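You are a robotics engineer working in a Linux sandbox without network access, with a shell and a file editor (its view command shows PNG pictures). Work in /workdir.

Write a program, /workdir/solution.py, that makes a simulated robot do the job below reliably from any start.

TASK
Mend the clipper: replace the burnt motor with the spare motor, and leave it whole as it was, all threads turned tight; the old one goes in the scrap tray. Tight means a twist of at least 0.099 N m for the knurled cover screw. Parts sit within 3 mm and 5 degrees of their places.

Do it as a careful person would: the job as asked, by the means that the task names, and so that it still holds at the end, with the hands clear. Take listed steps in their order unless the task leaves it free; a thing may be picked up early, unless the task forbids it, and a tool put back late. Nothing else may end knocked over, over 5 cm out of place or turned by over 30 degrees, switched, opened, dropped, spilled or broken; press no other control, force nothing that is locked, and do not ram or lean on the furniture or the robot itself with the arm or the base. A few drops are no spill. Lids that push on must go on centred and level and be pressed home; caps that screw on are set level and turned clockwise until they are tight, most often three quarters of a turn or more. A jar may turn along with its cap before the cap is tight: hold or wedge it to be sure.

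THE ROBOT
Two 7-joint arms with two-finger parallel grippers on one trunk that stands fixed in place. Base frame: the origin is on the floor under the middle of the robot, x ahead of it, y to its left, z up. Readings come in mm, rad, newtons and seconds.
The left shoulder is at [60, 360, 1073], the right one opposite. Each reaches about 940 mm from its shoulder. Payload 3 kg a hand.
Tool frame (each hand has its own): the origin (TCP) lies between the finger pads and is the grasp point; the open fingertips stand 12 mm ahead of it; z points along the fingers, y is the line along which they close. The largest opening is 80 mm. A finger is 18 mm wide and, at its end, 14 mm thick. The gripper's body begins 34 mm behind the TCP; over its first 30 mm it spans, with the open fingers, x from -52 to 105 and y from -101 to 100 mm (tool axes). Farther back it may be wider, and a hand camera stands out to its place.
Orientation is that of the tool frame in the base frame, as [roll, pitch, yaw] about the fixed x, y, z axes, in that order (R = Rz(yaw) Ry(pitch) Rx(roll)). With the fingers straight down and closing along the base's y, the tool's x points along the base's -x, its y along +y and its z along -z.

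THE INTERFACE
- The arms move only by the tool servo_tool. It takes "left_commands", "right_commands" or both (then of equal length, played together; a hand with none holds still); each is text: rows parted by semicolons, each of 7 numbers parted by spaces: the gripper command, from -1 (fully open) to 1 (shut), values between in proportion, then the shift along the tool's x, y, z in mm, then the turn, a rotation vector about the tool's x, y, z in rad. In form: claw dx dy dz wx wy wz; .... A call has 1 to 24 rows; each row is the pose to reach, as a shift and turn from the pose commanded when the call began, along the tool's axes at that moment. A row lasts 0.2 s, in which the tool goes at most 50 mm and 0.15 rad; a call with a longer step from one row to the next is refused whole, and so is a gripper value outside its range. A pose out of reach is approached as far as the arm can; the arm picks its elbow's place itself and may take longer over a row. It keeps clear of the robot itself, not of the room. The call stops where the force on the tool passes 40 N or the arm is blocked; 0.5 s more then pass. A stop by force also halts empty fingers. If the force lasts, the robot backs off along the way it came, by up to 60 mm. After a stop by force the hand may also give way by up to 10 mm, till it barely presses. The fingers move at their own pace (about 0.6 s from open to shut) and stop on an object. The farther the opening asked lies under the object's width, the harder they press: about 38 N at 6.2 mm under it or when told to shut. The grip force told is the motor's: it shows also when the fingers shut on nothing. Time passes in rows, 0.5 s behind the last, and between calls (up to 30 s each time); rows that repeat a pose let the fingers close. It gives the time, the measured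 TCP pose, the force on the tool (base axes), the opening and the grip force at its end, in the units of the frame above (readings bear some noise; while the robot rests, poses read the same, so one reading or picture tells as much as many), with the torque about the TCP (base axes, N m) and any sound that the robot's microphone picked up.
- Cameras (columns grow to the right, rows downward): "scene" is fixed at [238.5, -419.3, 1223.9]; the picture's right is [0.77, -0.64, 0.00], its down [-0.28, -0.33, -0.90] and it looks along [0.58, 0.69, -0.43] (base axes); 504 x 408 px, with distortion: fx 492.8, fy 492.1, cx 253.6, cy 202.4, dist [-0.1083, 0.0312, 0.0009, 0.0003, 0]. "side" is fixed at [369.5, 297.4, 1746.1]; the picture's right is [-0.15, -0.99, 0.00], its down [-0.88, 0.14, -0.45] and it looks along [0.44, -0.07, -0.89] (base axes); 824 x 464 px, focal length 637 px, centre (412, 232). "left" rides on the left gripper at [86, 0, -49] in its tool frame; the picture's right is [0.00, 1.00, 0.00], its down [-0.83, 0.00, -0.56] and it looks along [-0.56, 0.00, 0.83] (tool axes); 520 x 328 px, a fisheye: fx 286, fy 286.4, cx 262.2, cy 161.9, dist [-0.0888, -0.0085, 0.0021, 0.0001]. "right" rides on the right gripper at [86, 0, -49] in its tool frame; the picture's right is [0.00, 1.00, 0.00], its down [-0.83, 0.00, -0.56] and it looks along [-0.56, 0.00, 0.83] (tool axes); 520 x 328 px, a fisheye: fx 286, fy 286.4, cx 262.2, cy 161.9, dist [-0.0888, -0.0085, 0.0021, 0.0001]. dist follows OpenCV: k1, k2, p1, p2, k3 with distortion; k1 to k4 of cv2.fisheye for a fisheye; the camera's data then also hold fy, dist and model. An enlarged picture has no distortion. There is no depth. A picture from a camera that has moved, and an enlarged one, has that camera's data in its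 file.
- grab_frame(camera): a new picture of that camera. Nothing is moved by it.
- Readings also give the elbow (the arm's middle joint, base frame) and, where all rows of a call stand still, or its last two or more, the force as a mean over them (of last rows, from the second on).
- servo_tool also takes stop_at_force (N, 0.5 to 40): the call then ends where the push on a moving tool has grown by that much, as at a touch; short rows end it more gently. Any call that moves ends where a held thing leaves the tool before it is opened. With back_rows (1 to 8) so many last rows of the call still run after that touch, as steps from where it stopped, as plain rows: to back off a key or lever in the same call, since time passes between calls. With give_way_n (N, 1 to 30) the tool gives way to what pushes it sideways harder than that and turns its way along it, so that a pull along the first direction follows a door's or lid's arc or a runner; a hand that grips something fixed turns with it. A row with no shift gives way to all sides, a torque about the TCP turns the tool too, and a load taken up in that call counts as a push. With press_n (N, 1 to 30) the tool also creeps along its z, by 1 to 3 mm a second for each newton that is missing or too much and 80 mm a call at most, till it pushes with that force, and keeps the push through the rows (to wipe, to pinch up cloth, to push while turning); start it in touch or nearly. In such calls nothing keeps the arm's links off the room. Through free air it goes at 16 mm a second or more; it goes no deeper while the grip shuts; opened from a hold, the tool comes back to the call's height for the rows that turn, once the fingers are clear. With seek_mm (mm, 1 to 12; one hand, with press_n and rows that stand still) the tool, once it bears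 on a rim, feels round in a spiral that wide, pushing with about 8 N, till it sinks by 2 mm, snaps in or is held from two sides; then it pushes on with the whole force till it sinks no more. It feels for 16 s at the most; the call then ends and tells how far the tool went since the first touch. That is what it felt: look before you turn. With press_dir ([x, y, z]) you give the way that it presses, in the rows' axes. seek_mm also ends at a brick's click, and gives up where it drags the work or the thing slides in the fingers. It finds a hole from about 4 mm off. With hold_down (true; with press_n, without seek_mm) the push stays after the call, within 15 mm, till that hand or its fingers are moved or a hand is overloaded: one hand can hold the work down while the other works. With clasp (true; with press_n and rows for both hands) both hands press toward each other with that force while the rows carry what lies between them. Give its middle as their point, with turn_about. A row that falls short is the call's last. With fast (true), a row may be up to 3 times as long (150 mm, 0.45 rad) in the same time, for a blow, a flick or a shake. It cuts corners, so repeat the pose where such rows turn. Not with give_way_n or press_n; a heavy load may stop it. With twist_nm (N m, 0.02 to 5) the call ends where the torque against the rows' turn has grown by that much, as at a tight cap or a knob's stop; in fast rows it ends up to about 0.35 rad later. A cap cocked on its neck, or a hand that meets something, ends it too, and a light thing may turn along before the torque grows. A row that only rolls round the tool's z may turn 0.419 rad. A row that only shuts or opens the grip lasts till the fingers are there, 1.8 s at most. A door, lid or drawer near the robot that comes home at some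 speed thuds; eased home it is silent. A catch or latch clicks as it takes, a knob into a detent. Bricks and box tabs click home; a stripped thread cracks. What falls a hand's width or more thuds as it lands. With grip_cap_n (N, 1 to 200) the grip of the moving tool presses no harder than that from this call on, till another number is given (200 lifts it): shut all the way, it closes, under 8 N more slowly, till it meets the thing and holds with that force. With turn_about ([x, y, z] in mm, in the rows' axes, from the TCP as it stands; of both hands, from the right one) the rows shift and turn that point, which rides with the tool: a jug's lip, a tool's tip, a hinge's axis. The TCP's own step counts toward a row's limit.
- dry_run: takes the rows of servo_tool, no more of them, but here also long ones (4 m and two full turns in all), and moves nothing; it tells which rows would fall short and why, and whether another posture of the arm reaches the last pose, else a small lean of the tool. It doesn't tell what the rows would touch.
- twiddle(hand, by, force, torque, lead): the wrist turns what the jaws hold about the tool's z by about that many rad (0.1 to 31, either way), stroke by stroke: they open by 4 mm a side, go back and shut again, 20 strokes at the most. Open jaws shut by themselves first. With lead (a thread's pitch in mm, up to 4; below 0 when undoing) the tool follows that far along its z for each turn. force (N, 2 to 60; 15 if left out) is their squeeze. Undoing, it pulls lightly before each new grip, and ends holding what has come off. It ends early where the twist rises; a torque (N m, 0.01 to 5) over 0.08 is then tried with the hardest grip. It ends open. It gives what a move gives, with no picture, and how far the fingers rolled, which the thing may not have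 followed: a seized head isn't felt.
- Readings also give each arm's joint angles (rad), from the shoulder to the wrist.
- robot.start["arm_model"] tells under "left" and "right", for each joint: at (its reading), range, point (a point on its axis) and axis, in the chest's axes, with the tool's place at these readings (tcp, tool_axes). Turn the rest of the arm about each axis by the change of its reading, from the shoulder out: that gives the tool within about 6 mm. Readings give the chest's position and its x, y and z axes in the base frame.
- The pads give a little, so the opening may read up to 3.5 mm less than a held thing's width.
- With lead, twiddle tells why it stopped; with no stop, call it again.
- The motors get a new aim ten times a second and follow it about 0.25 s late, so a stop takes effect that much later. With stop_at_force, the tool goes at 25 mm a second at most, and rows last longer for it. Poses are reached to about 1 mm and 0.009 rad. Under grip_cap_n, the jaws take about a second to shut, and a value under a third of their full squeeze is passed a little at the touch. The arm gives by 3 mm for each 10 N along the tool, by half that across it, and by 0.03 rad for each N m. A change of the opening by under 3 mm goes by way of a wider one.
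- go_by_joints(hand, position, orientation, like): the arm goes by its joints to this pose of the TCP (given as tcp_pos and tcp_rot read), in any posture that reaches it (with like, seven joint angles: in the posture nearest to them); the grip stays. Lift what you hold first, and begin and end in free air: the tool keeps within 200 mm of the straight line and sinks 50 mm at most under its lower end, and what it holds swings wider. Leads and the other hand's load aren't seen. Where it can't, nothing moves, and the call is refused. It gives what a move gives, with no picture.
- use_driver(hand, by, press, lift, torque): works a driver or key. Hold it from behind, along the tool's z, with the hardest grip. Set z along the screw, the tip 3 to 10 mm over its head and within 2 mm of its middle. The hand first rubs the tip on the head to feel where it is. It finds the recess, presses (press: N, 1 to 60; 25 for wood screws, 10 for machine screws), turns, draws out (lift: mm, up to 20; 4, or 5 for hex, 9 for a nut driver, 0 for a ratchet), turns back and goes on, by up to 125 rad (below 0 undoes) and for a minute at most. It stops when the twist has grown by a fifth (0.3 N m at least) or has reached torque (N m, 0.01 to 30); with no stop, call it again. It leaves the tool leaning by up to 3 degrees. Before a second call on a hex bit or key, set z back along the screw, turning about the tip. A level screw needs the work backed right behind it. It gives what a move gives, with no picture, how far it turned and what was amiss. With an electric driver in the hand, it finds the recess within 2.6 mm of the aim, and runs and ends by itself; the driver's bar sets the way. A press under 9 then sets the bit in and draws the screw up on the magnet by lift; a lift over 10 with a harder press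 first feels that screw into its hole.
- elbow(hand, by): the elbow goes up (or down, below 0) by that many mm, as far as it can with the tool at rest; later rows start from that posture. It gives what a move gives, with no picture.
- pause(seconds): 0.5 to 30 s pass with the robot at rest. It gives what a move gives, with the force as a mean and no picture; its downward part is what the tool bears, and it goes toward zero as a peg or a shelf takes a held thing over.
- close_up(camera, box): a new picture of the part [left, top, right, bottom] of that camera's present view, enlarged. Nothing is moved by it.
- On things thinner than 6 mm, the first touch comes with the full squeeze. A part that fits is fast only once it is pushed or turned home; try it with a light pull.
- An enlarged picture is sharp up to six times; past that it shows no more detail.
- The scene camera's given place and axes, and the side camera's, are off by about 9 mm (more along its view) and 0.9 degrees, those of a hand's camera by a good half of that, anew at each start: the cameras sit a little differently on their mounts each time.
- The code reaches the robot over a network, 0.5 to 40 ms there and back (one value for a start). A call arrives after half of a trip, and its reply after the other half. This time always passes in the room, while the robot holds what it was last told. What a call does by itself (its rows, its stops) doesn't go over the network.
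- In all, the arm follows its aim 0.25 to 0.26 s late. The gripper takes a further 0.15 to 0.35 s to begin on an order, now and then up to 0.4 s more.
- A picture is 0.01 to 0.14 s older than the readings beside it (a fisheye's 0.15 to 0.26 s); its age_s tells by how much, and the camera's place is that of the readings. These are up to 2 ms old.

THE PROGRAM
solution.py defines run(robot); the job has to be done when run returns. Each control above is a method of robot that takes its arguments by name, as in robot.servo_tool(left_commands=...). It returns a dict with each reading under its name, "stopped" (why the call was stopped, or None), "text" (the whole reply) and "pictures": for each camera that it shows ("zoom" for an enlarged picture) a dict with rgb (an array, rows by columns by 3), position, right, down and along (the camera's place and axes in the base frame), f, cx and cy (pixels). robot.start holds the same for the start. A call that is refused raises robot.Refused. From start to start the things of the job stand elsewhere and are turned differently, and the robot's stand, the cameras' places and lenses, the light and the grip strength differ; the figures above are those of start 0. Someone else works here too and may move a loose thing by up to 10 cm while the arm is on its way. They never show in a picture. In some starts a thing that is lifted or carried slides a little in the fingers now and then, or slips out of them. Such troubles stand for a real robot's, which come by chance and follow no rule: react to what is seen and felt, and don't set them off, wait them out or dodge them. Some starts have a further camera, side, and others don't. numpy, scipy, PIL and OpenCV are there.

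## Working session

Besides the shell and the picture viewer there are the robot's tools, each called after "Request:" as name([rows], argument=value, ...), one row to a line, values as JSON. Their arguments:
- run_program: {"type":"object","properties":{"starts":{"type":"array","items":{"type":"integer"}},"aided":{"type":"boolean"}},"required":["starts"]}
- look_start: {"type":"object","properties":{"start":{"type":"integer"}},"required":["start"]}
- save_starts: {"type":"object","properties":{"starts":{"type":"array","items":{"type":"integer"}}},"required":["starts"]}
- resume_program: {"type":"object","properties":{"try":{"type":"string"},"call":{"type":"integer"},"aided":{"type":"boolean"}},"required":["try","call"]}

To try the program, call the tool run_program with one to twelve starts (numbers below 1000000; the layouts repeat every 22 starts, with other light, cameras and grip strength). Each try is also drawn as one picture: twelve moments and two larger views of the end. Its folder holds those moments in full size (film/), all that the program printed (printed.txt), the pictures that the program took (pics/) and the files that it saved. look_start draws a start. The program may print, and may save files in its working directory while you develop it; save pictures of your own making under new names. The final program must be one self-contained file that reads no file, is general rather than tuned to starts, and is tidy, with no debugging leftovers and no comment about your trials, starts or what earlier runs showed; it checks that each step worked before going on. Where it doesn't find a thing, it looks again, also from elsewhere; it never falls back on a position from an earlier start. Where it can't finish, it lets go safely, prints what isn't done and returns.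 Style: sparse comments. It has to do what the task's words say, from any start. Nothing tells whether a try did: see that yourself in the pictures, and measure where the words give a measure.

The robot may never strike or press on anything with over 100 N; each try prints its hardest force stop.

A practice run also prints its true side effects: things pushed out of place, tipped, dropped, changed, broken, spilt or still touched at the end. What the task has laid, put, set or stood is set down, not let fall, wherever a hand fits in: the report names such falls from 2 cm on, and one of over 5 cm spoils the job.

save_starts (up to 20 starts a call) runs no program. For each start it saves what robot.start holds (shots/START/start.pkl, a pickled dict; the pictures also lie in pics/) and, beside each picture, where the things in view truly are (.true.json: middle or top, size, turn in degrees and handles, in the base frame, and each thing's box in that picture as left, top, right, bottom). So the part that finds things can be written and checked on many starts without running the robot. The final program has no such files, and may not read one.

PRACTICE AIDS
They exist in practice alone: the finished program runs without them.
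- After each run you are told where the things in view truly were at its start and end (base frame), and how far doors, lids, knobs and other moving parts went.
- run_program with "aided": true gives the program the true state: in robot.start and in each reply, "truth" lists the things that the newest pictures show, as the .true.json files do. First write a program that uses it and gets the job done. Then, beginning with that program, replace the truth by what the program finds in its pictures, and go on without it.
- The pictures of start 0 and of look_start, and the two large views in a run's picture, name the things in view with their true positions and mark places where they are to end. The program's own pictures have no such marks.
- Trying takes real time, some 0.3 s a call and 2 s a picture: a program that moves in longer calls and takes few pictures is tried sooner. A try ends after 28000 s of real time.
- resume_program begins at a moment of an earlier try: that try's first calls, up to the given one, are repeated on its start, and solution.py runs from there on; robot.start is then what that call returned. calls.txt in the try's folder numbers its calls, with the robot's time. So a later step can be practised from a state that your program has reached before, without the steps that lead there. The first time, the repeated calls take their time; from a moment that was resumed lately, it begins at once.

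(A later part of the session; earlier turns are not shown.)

```bash
cd /workdir; cat src/5_bench.py
```

```text
# What is known of the bench

CELL, VOXEL = 2.5, 3.0
FAINT, LIKELY, SURE = 0.38, 0.5, 0.68  # scores of a model in pictures
XS, YS = np.arange(350, 1100, CELL), np.arange(-620, 780, CELL)
PLAN = grid(XS, YS, [0]).reshape(len(XS), len(YS), 3)


def from_above(view, image, z):
    """An image of this view, laid onto the plan at the height z."""
    return sample(image, view.project(PLAN + Z * z))


def patches(mask, least):
    n, labels, stats, _ = cv2.connectedComponentsWithStats(mask.astype(np.uint8))
    order = np.argsort(-stats[:, cv2.CC_STAT_AREA])
    return [labels == i for i in order if i and stats[i, cv2.CC_STAT_AREA] * CELL ** 2 > least]


def cells(pts):
    i = np.round((pts[..., :2] - PLAN[0, 0, :2]) / CELL).astype(int)
    return tuple(np.moveaxis(np.clip(i, 0, np.array(PLAN.shape[:2]) - 1), -1, 0))


def learn_mat_hue(view):
    hue = view.hue[view.log.mean(2) > np.percentile(view.log, 25)]
    blueness = hue[:, 1] - hue[:, 0]
    view.mat_hue[:] = np.median(hue[blueness > np.percentile(blueness, 80)], axis=0)


def spot_clipper(view):
    """The best (score, pose) of the closed clipper among the red patches, at any likely bench height."""
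    level, found = 780, [(0.0, None)]
    for patch in patches(from_above(view, view.likeness(RED), level) > 0.4, 3000)[:6]:
        pts = PLAN[patch] + Z * level
        along = np.linalg.svd(pts - pts.mean(0), full_matrices=False)[2][0]
        ray, yaw = pts.mean(0) - view.eye, np.arctan2(along[1], along[0])
        poses = [flat(*(view.eye + ray * (z + 35 - view.eye[2]) / ray[2] - Z * 35), yaw + back + turn) @ frame(X * 15)
                 for z in range(620, 870, 15) for back in (0, np.pi) for turn in (-0.06, 0, 0.06)]
        found += search([view], [*CLOSED, JIG], poses, 12, 3)[:1]
    return max(found, key=lambda f: f[0])


def calibrate(views, T, play):
    """Fits the camera's mount to its views of the closed clipper, whose x, y, z and yaw have that much play.
    Returns (score, pose)."""
    mount, marks = views[0].mount, np.array([(-29, 0, 59), (36.7, 0, 50), (15, 0, 50)])
    spread = np.array([4, 4, 4, 0.7, 0.7, 0.7, *play])
    sights = []
    for view in views:
        _, B = match([view], [*CLOSED, JIG], [T], 14, 1.25, keep=1)
        sights.append(view.project(moved(B, marks)))

    def pose(x):
        mount[:] = x[:6]
        return nudged(T, [*x[6:9], 0, 0, x[9]])

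    def misfit(x):
        pts = moved(pose(x), marks)
        return np.concatenate([(v.project(pts) - uv).ravel() / v.scale(pts[0]) / 0.5
                               for v, uv in zip(views, sights)] + [x / spread])

    first = least_squares(misfit, np.r_[mount, np.zeros(4)], loss='soft_l1', f_scale=2).x

    def items(x):
        B = pose(first + x)
        return [(v, CLOSED[::2], B, [(CLOSED[1:2], B)]) for v in views]

    x, score = fit(items, spread, (1, 0.6, 0.4, 0.25, 0.25))
    return score, pose(first + x)


def lattice(lo, hi):
    return np.stack(np.meshgrid(*map(np.arange, lo, hi, [VOXEL] * 3), indexing='ij'), -1)


def coloured(views, colour, space):
    """How well all views show a colour at each point of a lattice."""
    like = [0.1 + sample(view.likeness(colour), view.project(space.reshape(len(space), -1, 3))) for view in views]
    return (np.prod(like, 0) ** (1 / len(views))).reshape(space.shape[:3])


def tumbled(views, part, p, others):
    """The best (score, pose) of a part that may lie at any angle near p. Colours narrow the choice, edges settle it."""
    space, turn = lattice(p - 24 - part.size / 2, p + 24 + part.size / 2), 20 * DEG
    strides = np.array(space.strides[:3]) // space.strides[2]
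    pieces = [(s.inner - part.middle, coloured(views, s.colour, space)) for s in part.solids if s.colour]
    core = uniform_filter(pieces[0][1], 5) * (abs(space - p) < 24).all(3)
    spots, rough = np.argsort(-core, axis=None)[:2000], []
    for lean in np.arange(0, 3.2 if part.size < 50 else 1.5, turn):
        for yaw, spin in grid(np.linspace(0, 2 * np.pi, int(17 * np.sin(lean)) + 1, endpoint=False),
                              np.arange(0, max(part.turn, 0.1), turn)):
            R = rot(Z * yaw) @ rot(Y * lean) @ rot(Z * spin)
            score = np.prod([like.take(spots[:, None] + np.round(pts @ R.T / VOXEL).astype(int) @ strides, mode='clip').mean(1)
                             for pts, like in pieces], 0)
            rough.append((score.max(), frame(space.reshape(-1, 3)[spots[score.argmax()]], R) @ frame(-part.middle)))
    rough.sort(key=lambda f: -f[0])
    best = search(views, part.solids, [T for _, T in rough[:250]], 6, 3, others, (X, Y, Z))[:15]
    poses = [nudged(T, [0, 0, 0, *w], part.middle) for _, T in best for w in grid(*[(-6, 0, 6)] * 3)]
    return match(views, part.solids, poses, 2, 2, others, (X, Y, Z), (X, Y, Z), 8, part.middle)


def label_up(views, T):
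    """A motor's pose, turned over if need be: its two flats look alike but for the label on the top."""
    votes = 0
    for view, (sign, pose) in itertools.product(views, ((1, T), (-1, T @ OVERTURNED))):
        patch = moved(pose, LABEL)
        ray = view.eye - patch.mean((0, 1))
        facing = max(pose[:3, 2] @ ray / norm(ray) - 0.3, 0)
        votes += sign * facing * np.log(np.clip(view.texture(patch) / 0.025, 1 / 3, 3))
    return T if votes >= 0 else T @ OVERTURNED


def distance(pts, boxes):
    return np.min([np.maximum(lo - pts, pts - hi).max(-1).min(-1) for lo, hi in boxes], axis=0)


class Bench:
    def __init__(self):
        self.z, self.poses, self.card, self.mat = None, {}, [], None

    def chart(self, views):
        """Maps the free mat and the instruction card."""
        self.mat = np.zeros(PLAN.shape[:2], bool)
        for view in views:
            self.mat |= from_above(view, view.likeness(MAT), self.z) > 0.4
        self.mat = cv2.morphologyEx(self.mat.astype(np.uint8), cv2.MORPH_CLOSE, np.ones((3, 3))) > 0
        self.mat = np.any(patches(self.mat, 20000), axis=0)
        self.card, view = [], views[0]
        covered = self.in_sight(view) & (from_above(view, view.likeness(MAT) + view.likeness(YELLOW), self.z) < 0.4)
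        card = sum(patches(cv2.morphologyEx(covered.astype(np.uint8), cv2.MORPH_OPEN, np.ones((15, 15))), 4000),
                   np.zeros(self.mat.shape)) > 0
        first = card.argmax(0)
        on_mat = card.any(0) & self.mat[first - 6, np.arange(len(YS))]
        if on_mat.sum() > 40:
            x, y = XS[first[on_mat]], YS[on_mat]
            slope = max(np.arange(-0.4, 0.4, 0.005), key=lambda k: (abs(x - k * y - np.median(x - k * y)) < 2).sum())
            foot = flat(np.median(x - slope * y), 0, self.z, -np.arctan(slope))
            pts = moved(inv(foot), PLAN[card])
            side = pts[abs(pts[:, 0] - 40) < 50, 1]
            box = np.array([0, side.min() - 2 * CELL, -100]), np.array([300, side.max() + 2 * CELL, CARD_HEIGHT])
            self.card = [([box], foot @ frame(R=rot(Y * CARD_LEAN)))]

    def things(self, skip):
        return [(part.boxes, T) for part, T in self.poses.items() if part not in skip] + self.card

    def clearance(self, pts, skip=()):
        """How far a set of points, or each of several sets, stays from the mat and all things."""
        gaps = [distance(moved(inv(T), pts), boxes) for boxes, T in self.things(skip)]
        return np.min([pts[..., 2].min(-1) - self.z, *gaps], axis=0)

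    def room(self, skip):
        """For each cell of the plan, the distance to the nearest thing or the mat's edge."""
        free = self.mat.astype(np.uint8)
        for part, T in self.poses.items():
            if part is not skip:
                corners = moved(T, np.vstack([grid(*zip(*box)) for box in part.boxes]))
                cv2.fillConvexPoly(free, cv2.convexHull(np.column_stack(cells(corners)[::-1]).astype(np.int32)), 0)
        return cv2.distanceTransform(free, cv2.DIST_L2, 5) * CELL

    def around(self, part, p):
        """The things that may hide this part at p."""
        return [(other.solids[:1] if other is BODY else other.solids, T) for other, T in self.poses.items()
                if other not in (part, TRAY) and norm(p - T[:3, 3]) < 60 + (other.size + part.size) / 2]

    def in_tray(self, p):
        return TRAY in self.poses and (abs(moved(inv(self.poses[TRAY]), p)) < (46, 36, 26)).all()

    def recheck(self, view, part, span=24):
        """Looks for a part near its known pose and notes where it is."""
        T = self.poses[part]
        turns = [nudged(T, [0, 0, 0, 0, 0, a], part.middle) for a in ((0,) if part.turn == 0 or span < 8 else (-6, 0, 6))]
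        score, T = match([view], part.solids, turns, span, 1 if span < 8 else 2, self.around(part, T[:3, 3]), keep=2,
                         about=part.middle)
        if score > FAINT:
            self.poses[part] = T
        return score > FAINT

    def refit_clipper(self, views):
        """Notes how the open clipper lies in its jig. The parts that sit in it go along."""
        was = self.poses[BODY]
        others = self.around(BODY, was[:3, 3])
        first = match(views[:1], BODY.solids, [was], 6, 1, others)[1]

        def pose(x):
            return nudged(first, [*x[:3], 0, 0, x[3]])

        x, score = fit(lambda x: [(v, BODY.solids, pose(x), others) for v in views], (3, 3, 1, 3), (1.5, 1, 0.6, 0.35, 0.25))
        if score > 0.45:
            change = pose(x * (1, 1, 0, 1)) @ inv(was)
            self.poses.update({part: change @ T for part, T in self.poses.items() if self.fitted(part)})
        return score > 0.45

    def fitted(self, part):
        """Whether the part lies in the clipper or on it."""
        return (abs(moved(inv(self.poses[BODY]) @ self.poses[part], part.middle)[:2]) < (110, 30)).all()

    def any_way(self, part, p):
        """The poses in which a part may lie flat at p."""
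        floor = self.z + 4 * self.in_tray(p)
        return [part.resting(rot(Z * yaw) @ R, *p[:2], floor) for i, R in enumerate(part.rests)
                for yaw in np.arange(0, max(2 * np.pi if i else part.turn, 0.1), min(9 / part.size, 0.18))]

    def homes(self, part):
        """The poses in which a part sits in the clipper or in its stand."""
        seats = [self.poses[BODY] @ frame(SEATS[part])] if part in SEATS else []
        return seats + [shifted(seats[0], Z * THREAD), shifted(self.poses[STAND], Z * 6)] if part is SCREW else seats

    def identify(self, views, part, p, any_angle):
        """The best (score, pose) of a part near p, lying flat or in its seat or, if asked, at any angle."""
        others = self.around(part, p)
        guesses = self.any_way(part, p) + [T for T in self.homes(part) if norm(moved(T, part.middle) - p) < 30]
        score, T = match(views, part.solids, guesses, 20, 2, others, keep=5, about=part.middle)
        if score < SURE and any_angle:
            other, odd = tumbled(views, part, p, others)
            possible = self.clearance(moved(odd, [part.middle])) > -1 and moved(odd, part.pts)[:, 2].min() > self.z - 3
            score, T = (other, odd) if possible and other > score + 0.04 else (score, T)
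        return score, label_up(views, T) if part is SPARE else T

    def coloured_spots(self, views, part, p, reach):
        """The few free points near p round which all views show the part's colour."""
        space, found, sizes = lattice(p - reach, p + reach), [], np.sort(part.hi - part.lo)
        like = uniform_filter(coloured(views, part.solids[0].colour, space), int(sizes[1] / VOXEL / 1.3))
        like *= self.clearance(space[..., None, :]) > sizes[0] / 4
        while like.max() > 0.25 and len(found) < 3:
            found.append(space.reshape(-1, 3)[like.argmax()])
            like[norm(space - found[-1], axis=3) < 30] = 0
        return found

    def in_sight(self, view):
        """The cells of the plan in which this view shows bare mat or tray, as far as is known."""
        table = np.zeros(self.mat.shape, np.uint8)
        cv2.fillConvexPoly(table, np.int32(cv2.boxPoints(cv2.minAreaRect(cv2.findNonZero(np.uint8(self.mat))))), 1)
        seen = (cv2.erode(table, np.ones((9, 9))) > 0) & view.inside(view.project(PLAN + Z * self.z))
        things = [([block(*zip(lo, hi), weight=0) for lo, hi in boxes], T) for boxes, T in self.things([TRAY])]
        seen[seen] = unhidden(PLAN[seen] + Z * self.z, view.eye, things + view.hidden_by)
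        return cv2.erode(seen.astype(np.uint8), np.ones((3, 3))) > 0

    def candidates(self, view, part, least):
        """Places that show this part's colour and shape at least that plainly, the likeliest first."""
        like = from_above(view, view.likeness(part.solids[0].colour), self.z) * self.in_sight(view)
        blur = 0.4 * np.sqrt(np.prod(part.hi[:2] - part.lo[:2])) / CELL
        (xx, xy), (_, yy) = map(np.gradient, np.gradient(cv2.GaussianBlur(like, (0, 0), blur)))
        peak = -((xx + yy) / 2 + np.hypot((xx - yy) / 2, xy)) * blur ** 2
        found = []
        while len(found) < 3 and peak.max() > least:
            p, strength = PLAN.reshape(-1, 3)[peak.argmax()], peak.max()
            for _ in range(3):
                near = norm(PLAN - p, axis=2) < part.size / 2 + 10
                p = np.average(PLAN[near], 0, like[near] + 1e-6)
            peak[near] = peak.flat[peak.argmax()] = 0
            ray = view.eye - p - Z * self.z
            p = p + Z * self.z + ray / ray[2] * part.middle[2]
            poses = [part.resting(rot(Z * yaw), *p[:2], self.z) for yaw in np.arange(0, max(part.turn, 0.1), 0.26)]
            found.append((strength * search([view], part.solids, poses, 12, 3)[0][0], p))
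        return [p for _, p in sorted(found, key=lambda f: -f[0])]
```

```bash
cd /workdir; sed -n 1,340p src/6_job.py
```

```text
# The job

PARKED = {'left': tool((450, 420, 1060), 0), 'right': tool((450, -420, 1060), 0)}
OVERVIEWS = [tool((x, y, 1080), yaw * DEG) for x, y, yaw in ((520, 250, 0), (520, -80, 0), (480, 80, 35), (480, 80, -35))]
HOVER, LIFTED_CLIPPER, TIGHT, AWKWARD = 55, 1.2, 0.14, 40
FINGERTIP = 12.3
MOTOR_GAP = 2  # the fingers meet the clipper's rim with the motor this far above its seat
TRIALS = [(0, 0), (1.2, 0), (-1.2, 0), (0, 1.2), (0, -1.2), (2.4, 0), (-2.4, 0), (0, 0)]


def from_the_top(part, grip):
    yaws = np.arange(0, 360, 180 if part.turn else 30) + 90 * grip.axis[0]
    rolls, lifts = np.unique(np.linspace(-grip.roll, grip.roll, 5)), np.unique(np.linspace(0, grip.lift, 3))
    for yaw, pitch, roll, lift in grid(yaws, range(-40, 60, 10), rolls, lifts):
        lean = nudged(np.eye(4), [0, 0, 0, 50 * roll * DEG, 0, 0], part.middle)
        yield abs(pitch) / 2 + abs(roll) + 2 * lift, lean @ tool(grip.point + Z * lift, yaw * DEG, pitch * DEG)


def from_any_side(part, grip):
    face = grid(*[np.linspace(-h, h, 7) if h else [0] for h in grip.face])
    rolls = np.unique(np.linspace(-grip.roll, grip.roll, 5))
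    for y, angle, roll in itertools.product((grip.axis, -grip.axis), range(0, 360, 10), rolls):
        z = rot(y * angle * DEG) @ np.roll(y, 1)
        R = rot(X * roll * DEG) @ np.array([np.cross(y, z), y, z]).T
        for back, aside in grid(range(0, 19, 3), (-5, 0, 5)):
            cover = (abs(face @ R + (aside, 0, back)) < (8.5, 20, 11)).all(1).mean()
            if cover > 0.2:
                yield (60 - 35 * cover + abs(roll) / 4 + abs(aside) + back / 2,
                       frame(grip.point - R @ (aside, 0, back), R))


@functools.cache
def grasps(part):
    """(cost, the tool's pose in the part's frame, grip), the plainest first."""
    found = [(grip.cost + cost, grasp, grip) for grip in part.grips
             for cost, grasp in (from_any_side if grip.face else from_the_top)(part, grip)
             if distance(moved(grasp, HAND_POINTS), part.boxes) > 5]
    return sorted(found, key=lambda f: f[0])


class Job:
    def __init__(self, robot):
        self.robot, self.bench = robot, Bench()
        self.left, self.right = self.arms = Arm(robot, 'left'), Arm(robot, 'right')
        self.spoilt = []  # tool poses at which something went wrong

    # Getting about

    def margin(self, arm, poses, floor=0):
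        """The hand's least distance from all things and from a level floor mm over the mat."""
        if self.bench.z is None:
            return np.inf
        pts = arm.points()
        pts = np.array([moved(T, pts) for T in poses])
        return min(self.bench.clearance(pts).min(), pts[..., 2].min() - self.bench.z - floor)

    def park(self, arm):
        if gap(arm.pose, PARKED[arm.side])[0] > 20:
            self.cross(arm, PARKED[arm.side])

    def travel(self, arm, goal):
        self.park(self.right if arm is self.left else self.left)
        self.cross(arm, goal)

    def cross(self, arm, goal):
        """Goes up, over and down, as low as keeps the hand and its load clear of everything."""
        start = arm.aim = arm.pose
        for height in np.arange(min(start[2, 3], goal[2, 3]), 1150, 5):
            A, B = (shifted(T, Z * max(height - T[2, 3], 0)) for T in (start, goal))
            if self.margin(arm, [A, *arm.line(A, B, 12)], 20) > 14:
                break
        why = arm.follow([A, A, B, B, goal], 22 if arm.part else 45)
        self.check_hold(arm)
        if why:
            raise Setback(f'the {arm.side} arm was stopped on its way: {why}')

    def look(self, arm, p, half, distance, yaw=0, pitch=0):
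        """A picture of p from about the given side, leaning as much as reach demands."""
        axis = np.cross(p - SHOULDER[arm.side], Z)
        for lean, more in grid(range(0, 56, 7), (0, 40, 80)):
            T = frame(p, rot(axis / norm(axis) * lean * DEG)) @ aimed_at(0 * Z, yaw * DEG, pitch * DEG, distance + more)
            if arm.reaches(T) and arm.spare_reach(T) > 10 and self.margin(arm, [T]) > 18:
                self.travel(arm, T)
                return arm.photo(p, half) if half else arm.photo()

    def look_round(self, p, half, distance):
        """Yields pictures of p from one side after another."""
        sides = (0, 0), (-90, 15), (-150, 0), (70, 10)
        return filter(None, (self.look(self.left, p, half, distance, *side) for side in sides))

    # Finding things

    def overview(self, T):
        self.travel(self.left, T)
        return self.left.photo()

    def survey(self):
        bench, views, best = self.bench, [], (0.0, None)
        for T in OVERVIEWS:
            views.append(self.overview(T))
            if len(views) == 1:
                learn_mat_hue(views[0])
            best = max(best, spot_clipper(views[-1]), key=lambda f: f[0])
            if len(views) > 1 and best[0] > 0.45:
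                break
        if best[0] < 0.3:
            raise Stuck('the clipper was not found')
        self.place_clipper(best[1], views)
        close = []
        for side in ((250, 0, 0), (140, 60, 0), (170, 0, -20), (140, -90, 22), (210, -90, -10), (160, -160, 0)):
            self.place_clipper(self.learn_camera(self.left, side, close, (30, 30, 30, 30))[1], views)
        level = shifted(bench.poses[BODY], Z * (self.feel_mat() - bench.z))
        score, body = calibrate(close, level, (30, 30, 0.05, 30))
        if score < 0.4:
            raise Stuck('the left camera does not show the clipper well enough')
        self.place_clipper(body, views)
        for part in (STAND, SPARE, TRAY):
            self.hunt(part, views)
        close = []
        for side in ((300, 60, -12), (260, 0, -12), (280, 110, -5), (170, 50, 0)):
            score, _ = self.learn_camera(self.right, side, close, (0.1, 0.1, 0.1, 0.1))
        if score < 0.4:
            raise Stuck('the right camera does not show the clipper well enough')

    def place_clipper(self, T, views):
        self.bench.z = T[2, 3]
        self.bench.poses.update({BODY: T, **{part: T @ frame(SEATS[part]) for part in (COVER, SCREW)}})
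        self.bench.chart(views)

    def learn_camera(self, arm, side, views, play):
        """Adds a picture of the closed clipper to the views and calibrates the hand's camera on them."""
        body = self.bench.poses[BODY]
        view = self.look(arm, moved(body, (-2, 0, 52)), 55, *side)
        if view:
            views.append(view)
            if not arm.mat_hue.any():
                learn_mat_hue(arm.photo())
        return calibrate(views, body, play) if views else (0.0, body)

    def feel_mat(self):
        """The mat's height by the touch of the fingertips."""
        bench, arm = self.bench, self.left
        far = norm(PLAN - bench.poses[BODY][:3, 3] * (1, 1, 0) - (-90, 150, 0), axis=2)
        spot = PLAN.reshape(-1, 3)[np.argmax(np.minimum(bench.room(None), 60) - far / 10)] + Z * (bench.z + FINGERTIP)
        arm.opening = 26
        self.travel(arm, tool(spot + Z * HOVER, heading(bench.poses[BODY])))
        T = tool(spot + Z * 9, heading(bench.poses[BODY]))
        arm.lower(T, 4, 4) or arm.settle(T, 0.5)
        touched = arm.lower(shifted(T, -Z * 18), 3, 1)
        height = arm.pose[2, 3] - FINGERTIP
        arm.rise(HOVER)
        if not touched or abs(height - bench.z) > 6:
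            raise Setback('the mat is not felt where it was seen')
        return height

    def examine(self, part, p):
        """Looks closely for a part near p, and once more round a doubtful find. Notes where it is."""
        bench, best = self.bench, (0.0, None)
        for _ in range(2):
            sides = self.look_round(p, part.size / 2 + 25, 130 + part.size)
            views = list(itertools.islice(sides, 2))
            score, T = bench.identify(views, part, p, False) if views else best
            if views and part.grips and score < SURE:
                spots = bench.coloured_spots(views, part, p, 30)
                score, T = bench.identify(views + list(sides), part, spots[0], True) if spots else best
            best = max(best, (score, T), key=lambda f: f[0])
            if not FAINT < score < SURE or norm(moved(T, part.middle) - p) < 12:
                break
            p = moved(T, part.middle)
        if best[0] > LIKELY:
            bench.poses[part] = best[1]
        return best[0] > LIKELY

    def hunt(self, part, views=()):
        """Finds a part whose place is not known: on the mat, in the tray, on the clipper or in its stand."""
        bench, tried = self.bench, []
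        last = bench.poses.pop(part, None)

        def near(p):
            tried.append(p)
            return sum(norm(p - q) < 20 for q in tried) < 3 and self.examine(part, p)

        def on_bench(view, least=0.015):
            return view and any(map(near, bench.candidates(view, part, least)[:2]))

        def where_it_was():
            p = moved(last, part.middle)
            return (bench.clearance(moved(last, part.skin)) < 3 and near(p)
                    or on_bench(self.look(self.left, np.r_[p[:2], bench.z], None, 260), 0.025))

        def at_work():
            if any(near(moved(T, part.middle)) for T in bench.homes(part)):
                return True
            body = bench.poses[BODY]
            p, reach = moved(body, (0, 0, 32)), abs(body[:3, :3]) @ (125, 60, 25)
            wide = list(itertools.islice(self.look_round(p, 115, 220), 3))
            return wide and any(map(near, bench.coloured_spots(wide, part, p, reach)))

        if not (any(map(on_bench, views)) or last is not None and (where_it_was() or part.grips and at_work())
                or any(on_bench(self.overview(T)) for T in OVERVIEWS)):
            raise Stuck(f'the {part.name} was not found')
        if last is not None and part.turn == np.pi:
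            T = bench.poses[part]
            bench.poses[part] = min(T, T @ frame(R=rot(Z * np.pi)), key=lambda T: gap(T, last)[1])

    def confirm(self, part):
        """Sees whether a part still lies where it did, and finds it again if not."""
        was = self.bench.poses[part]
        view = self.look(self.left, moved(was, part.middle), part.size / 2 + 30, 130 + part.size)
        if not (view and self.bench.recheck(view, part) and gap(was, self.bench.poses[part])[0] < 8):
            self.hunt(part)

    def inspect(self):
        """Looks at the open clipper from its side and from its end."""
        for sides in (((0, 5), (-90, 10)), ((40, 0), (-60, -10))):
            p = moved(self.bench.poses[BODY], (-15, 0, 25))
            views = [view for side in sides if (view := self.look(self.left, p, 90, 175, *side))]
            if views and self.bench.refit_clipper(views):
                return
        raise Stuck('the open clipper is not seen where it was')

    # Places: lists of (cost, pose), the best first

    def seat(self, part):
        T = self.bench.poses[BODY] @ frame(SEATS[part])
        return self.alike(part, shifted(T, Z * {SCREW: THREAD, SPARE: MOTOR_GAP}.get(part, 0)))

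    def stand(self, part):
        return self.alike(part, shifted(self.bench.poses[STAND], Z * 6))

    @staticmethod
    def alike(part, T):
        return [(0, T @ frame(R=rot(Z * yaw * DEG))) for yaw in range(0, 360, 360 if part.turn else 15)]

    def tray(self, part):
        found, tray = [], self.bench.poses[TRAY]
        for extra, R in ((0, np.eye(3)), (25, self.where(part)[:3, :3])):
            for x, y, yaw in grid((-14, 0, 14), (-10, 0, 10), range(0, 360, 15)):
                T = part.resting(rot(Z * yaw * DEG) @ R, x, y, 4)
                if (abs(moved(T, part.pts)[:, :2]) < (44, 34)).all():
                    found.append((extra + np.hypot(x, y) / 2, tray @ T))
        return sorted(found, key=lambda f: f[0])

    def on_mat(self, part, near, arm, ways):
        """Free places round the point near, from which that arm can take the part again."""
        bench, found = self.bench, []
        room = bench.room(part)
        spots = PLAN[::6, ::6][room[::6, ::6] > 30]
        far = norm((spots - near)[:, :2], axis=1) / 15
        far += np.maximum(norm((spots - SHOULDER[arm.side])[:, :2], axis=1) - 760, 0)
        for (extra, R), turn in itertools.product(ways, range(-150, 181, 30)):
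            T = part.resting(rot(Z * (heading(bench.poses[BODY]) + turn * DEG)) @ R, 0, 0, bench.z)
            free = room[cells(spots[:, None] + moved(T, part.skin))].min(1)
            cost = far + np.maximum(42 - free, 0) / 2 + np.where(free > 22, 0, np.inf)
            # A part that lies on its side is easiest to right with its top toward the robot.
            cost += extra + (20 * T[0, 2] if extra else abs(turn) / 15)
            found += [(cost[i], shifted(T, spots[i])) for i in np.argsort(cost)[:3 if extra else 20]]
        return sorted((f for f in found if f[0] < np.inf), key=lambda f: f[0])

    def mat(self, part):
        return self.on_mat(part, self.bench.poses[BODY][:3, 3] + (-90, 210, 0), self.left, [(0, np.eye(3))])

    def between(self, part):
        """Places where a part can wait for another grasp or the other hand, as nearly upright as may be."""
        poses, R = self.bench.poses, self.where(part)[:3, :3]
        taker = self.right if part is BURNT and poses[TRAY][1, 3] < 0 else self.left
        length = np.eye(3)[np.argmax((part.hi - part.lo)[:2])]
        axes = [np.cross(R[2], Z) / np.sin(tilt(R))] if abs(R[2, 2]) < 0.9 else [length, -length]
        least = np.pi / 2 * (part is SCREW)
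        leans = np.arange(least, max(tilt(R) - 0.2, least + 0.1), 0.2)
        ways = [(100 * lean, rot(axis * lean)) for lean in leans for axis in axes] + [(400, R)]
        return self.on_mat(part, poses[BODY][:3, 3] * (1, 0, 0) - (100, 0, 0), taker, ways)

    # Planning

    @property
    def holder(self):
        return next((arm for arm in self.arms if arm.part), None)

    def where(self, part):
        return self.holder.pose @ inv(self.holder.grasp) if self.holder else self.bench.poses[part]

    def effort(self, arm, part, T, grip):
        """How awkward the tool pose T is for taking or leaving the part."""
        if T[2, 2] > -0.45 or moved(T, finger_points(grip.width))[:, 2].min() < self.bench.z + 1.8:
            return np.inf
        if not (arm.reaches(T) and arm.reaches(shifted(T, Z * 40)) and arm.reaches(T @ frame(-Z * HOVER))):
            return np.inf
        fingers = self.bench.clearance(moved(T, finger_points(grip.width + grip.play)), [part])
        hand = self.bench.clearance(moved(T, HAND_POINTS), [part])
        if fingers < 0 or hand < 0:
            return np.inf
        failures = sum(off < 25 and turn < 0.25 for off, turn in (gap(T, S) for S in self.spoilt))
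        return (3 * max(10 - hand, 0) + max(15 - arm.spare_reach(T), 0) + 2 * abs(arm.split(T)[2])
                + 20 * (1 + T[2, 2]) + 15 * failures)

    def plan(self, part, goals, arms):
        """The cheapest (arm, grasp, grip, goal) that takes the part to one of the goals, and its cost."""
        best, least, holder = None, np.inf, self.holder
        ups = np.array([goal[2] for _, goal in goals]).reshape(-1, 4)
        for arm in arms:
            options = [(0, arm.grasp, arm.grip)] if arm is holder else [] if holder else grasps(part)
            for cost, grasp, grip in options:
                cost += 10 * (arm is self.right)
                if cost < least and not holder:
                    cost += self.effort(arm, part, self.bench.poses[part] @ grasp, grip)
                if cost >= least:
                    continue
                hand = moved(grasp, np.vstack([HAND_POINTS, finger_points(grip.width)]))
                above_mat = (ups[:, :3] @ hand.T).min(1) + ups[:, 3] > self.bench.z + 1.8
                for i in np.flatnonzero(above_mat & (ups @ grasp[:, 2] < -0.45)):
                    extra, goal = goals[i]
                    if cost + extra >= least:
                        break
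                    total = cost + extra + self.effort(arm, part, goal @ grasp, grip)
                    if total < least:
                        best, least = (arm, grasp, grip, goal), total
        return best, least

    def next_carry(self, part, place, detour):
        """The place to go to next, and the plan for it. detour is what a stop on the mat is reckoned to cost."""
        free = [self.left] if not self.holder and self.bench.fitted(part) else self.arms
        plan, cost = self.plan(part, place(part), free if place == self.tray else [self.left])
        if cost > 2 * detour:
            other, first = self.plan(part, self.between(part), free)
            if first + detour < cost:
                return self.between, other
        if not plan:
            raise Stuck(f'no way to carry the {part.name} was found')
        return place, plan

    def bring(self, part, place):
        """Takes a part to a place, by way of the mat if one grasp will not do, and tries afresh after setbacks."""
        bench, detour = self.bench, AWKWARD / 2
        self.spoilt = []
        for _ in range(25):
            try:
                if part not in bench.poses and not self.holder:
                    self.hunt(part)
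                if place == self.tray and not self.holder and bench.in_tray(moved(bench.poses[part], part.middle)):
```

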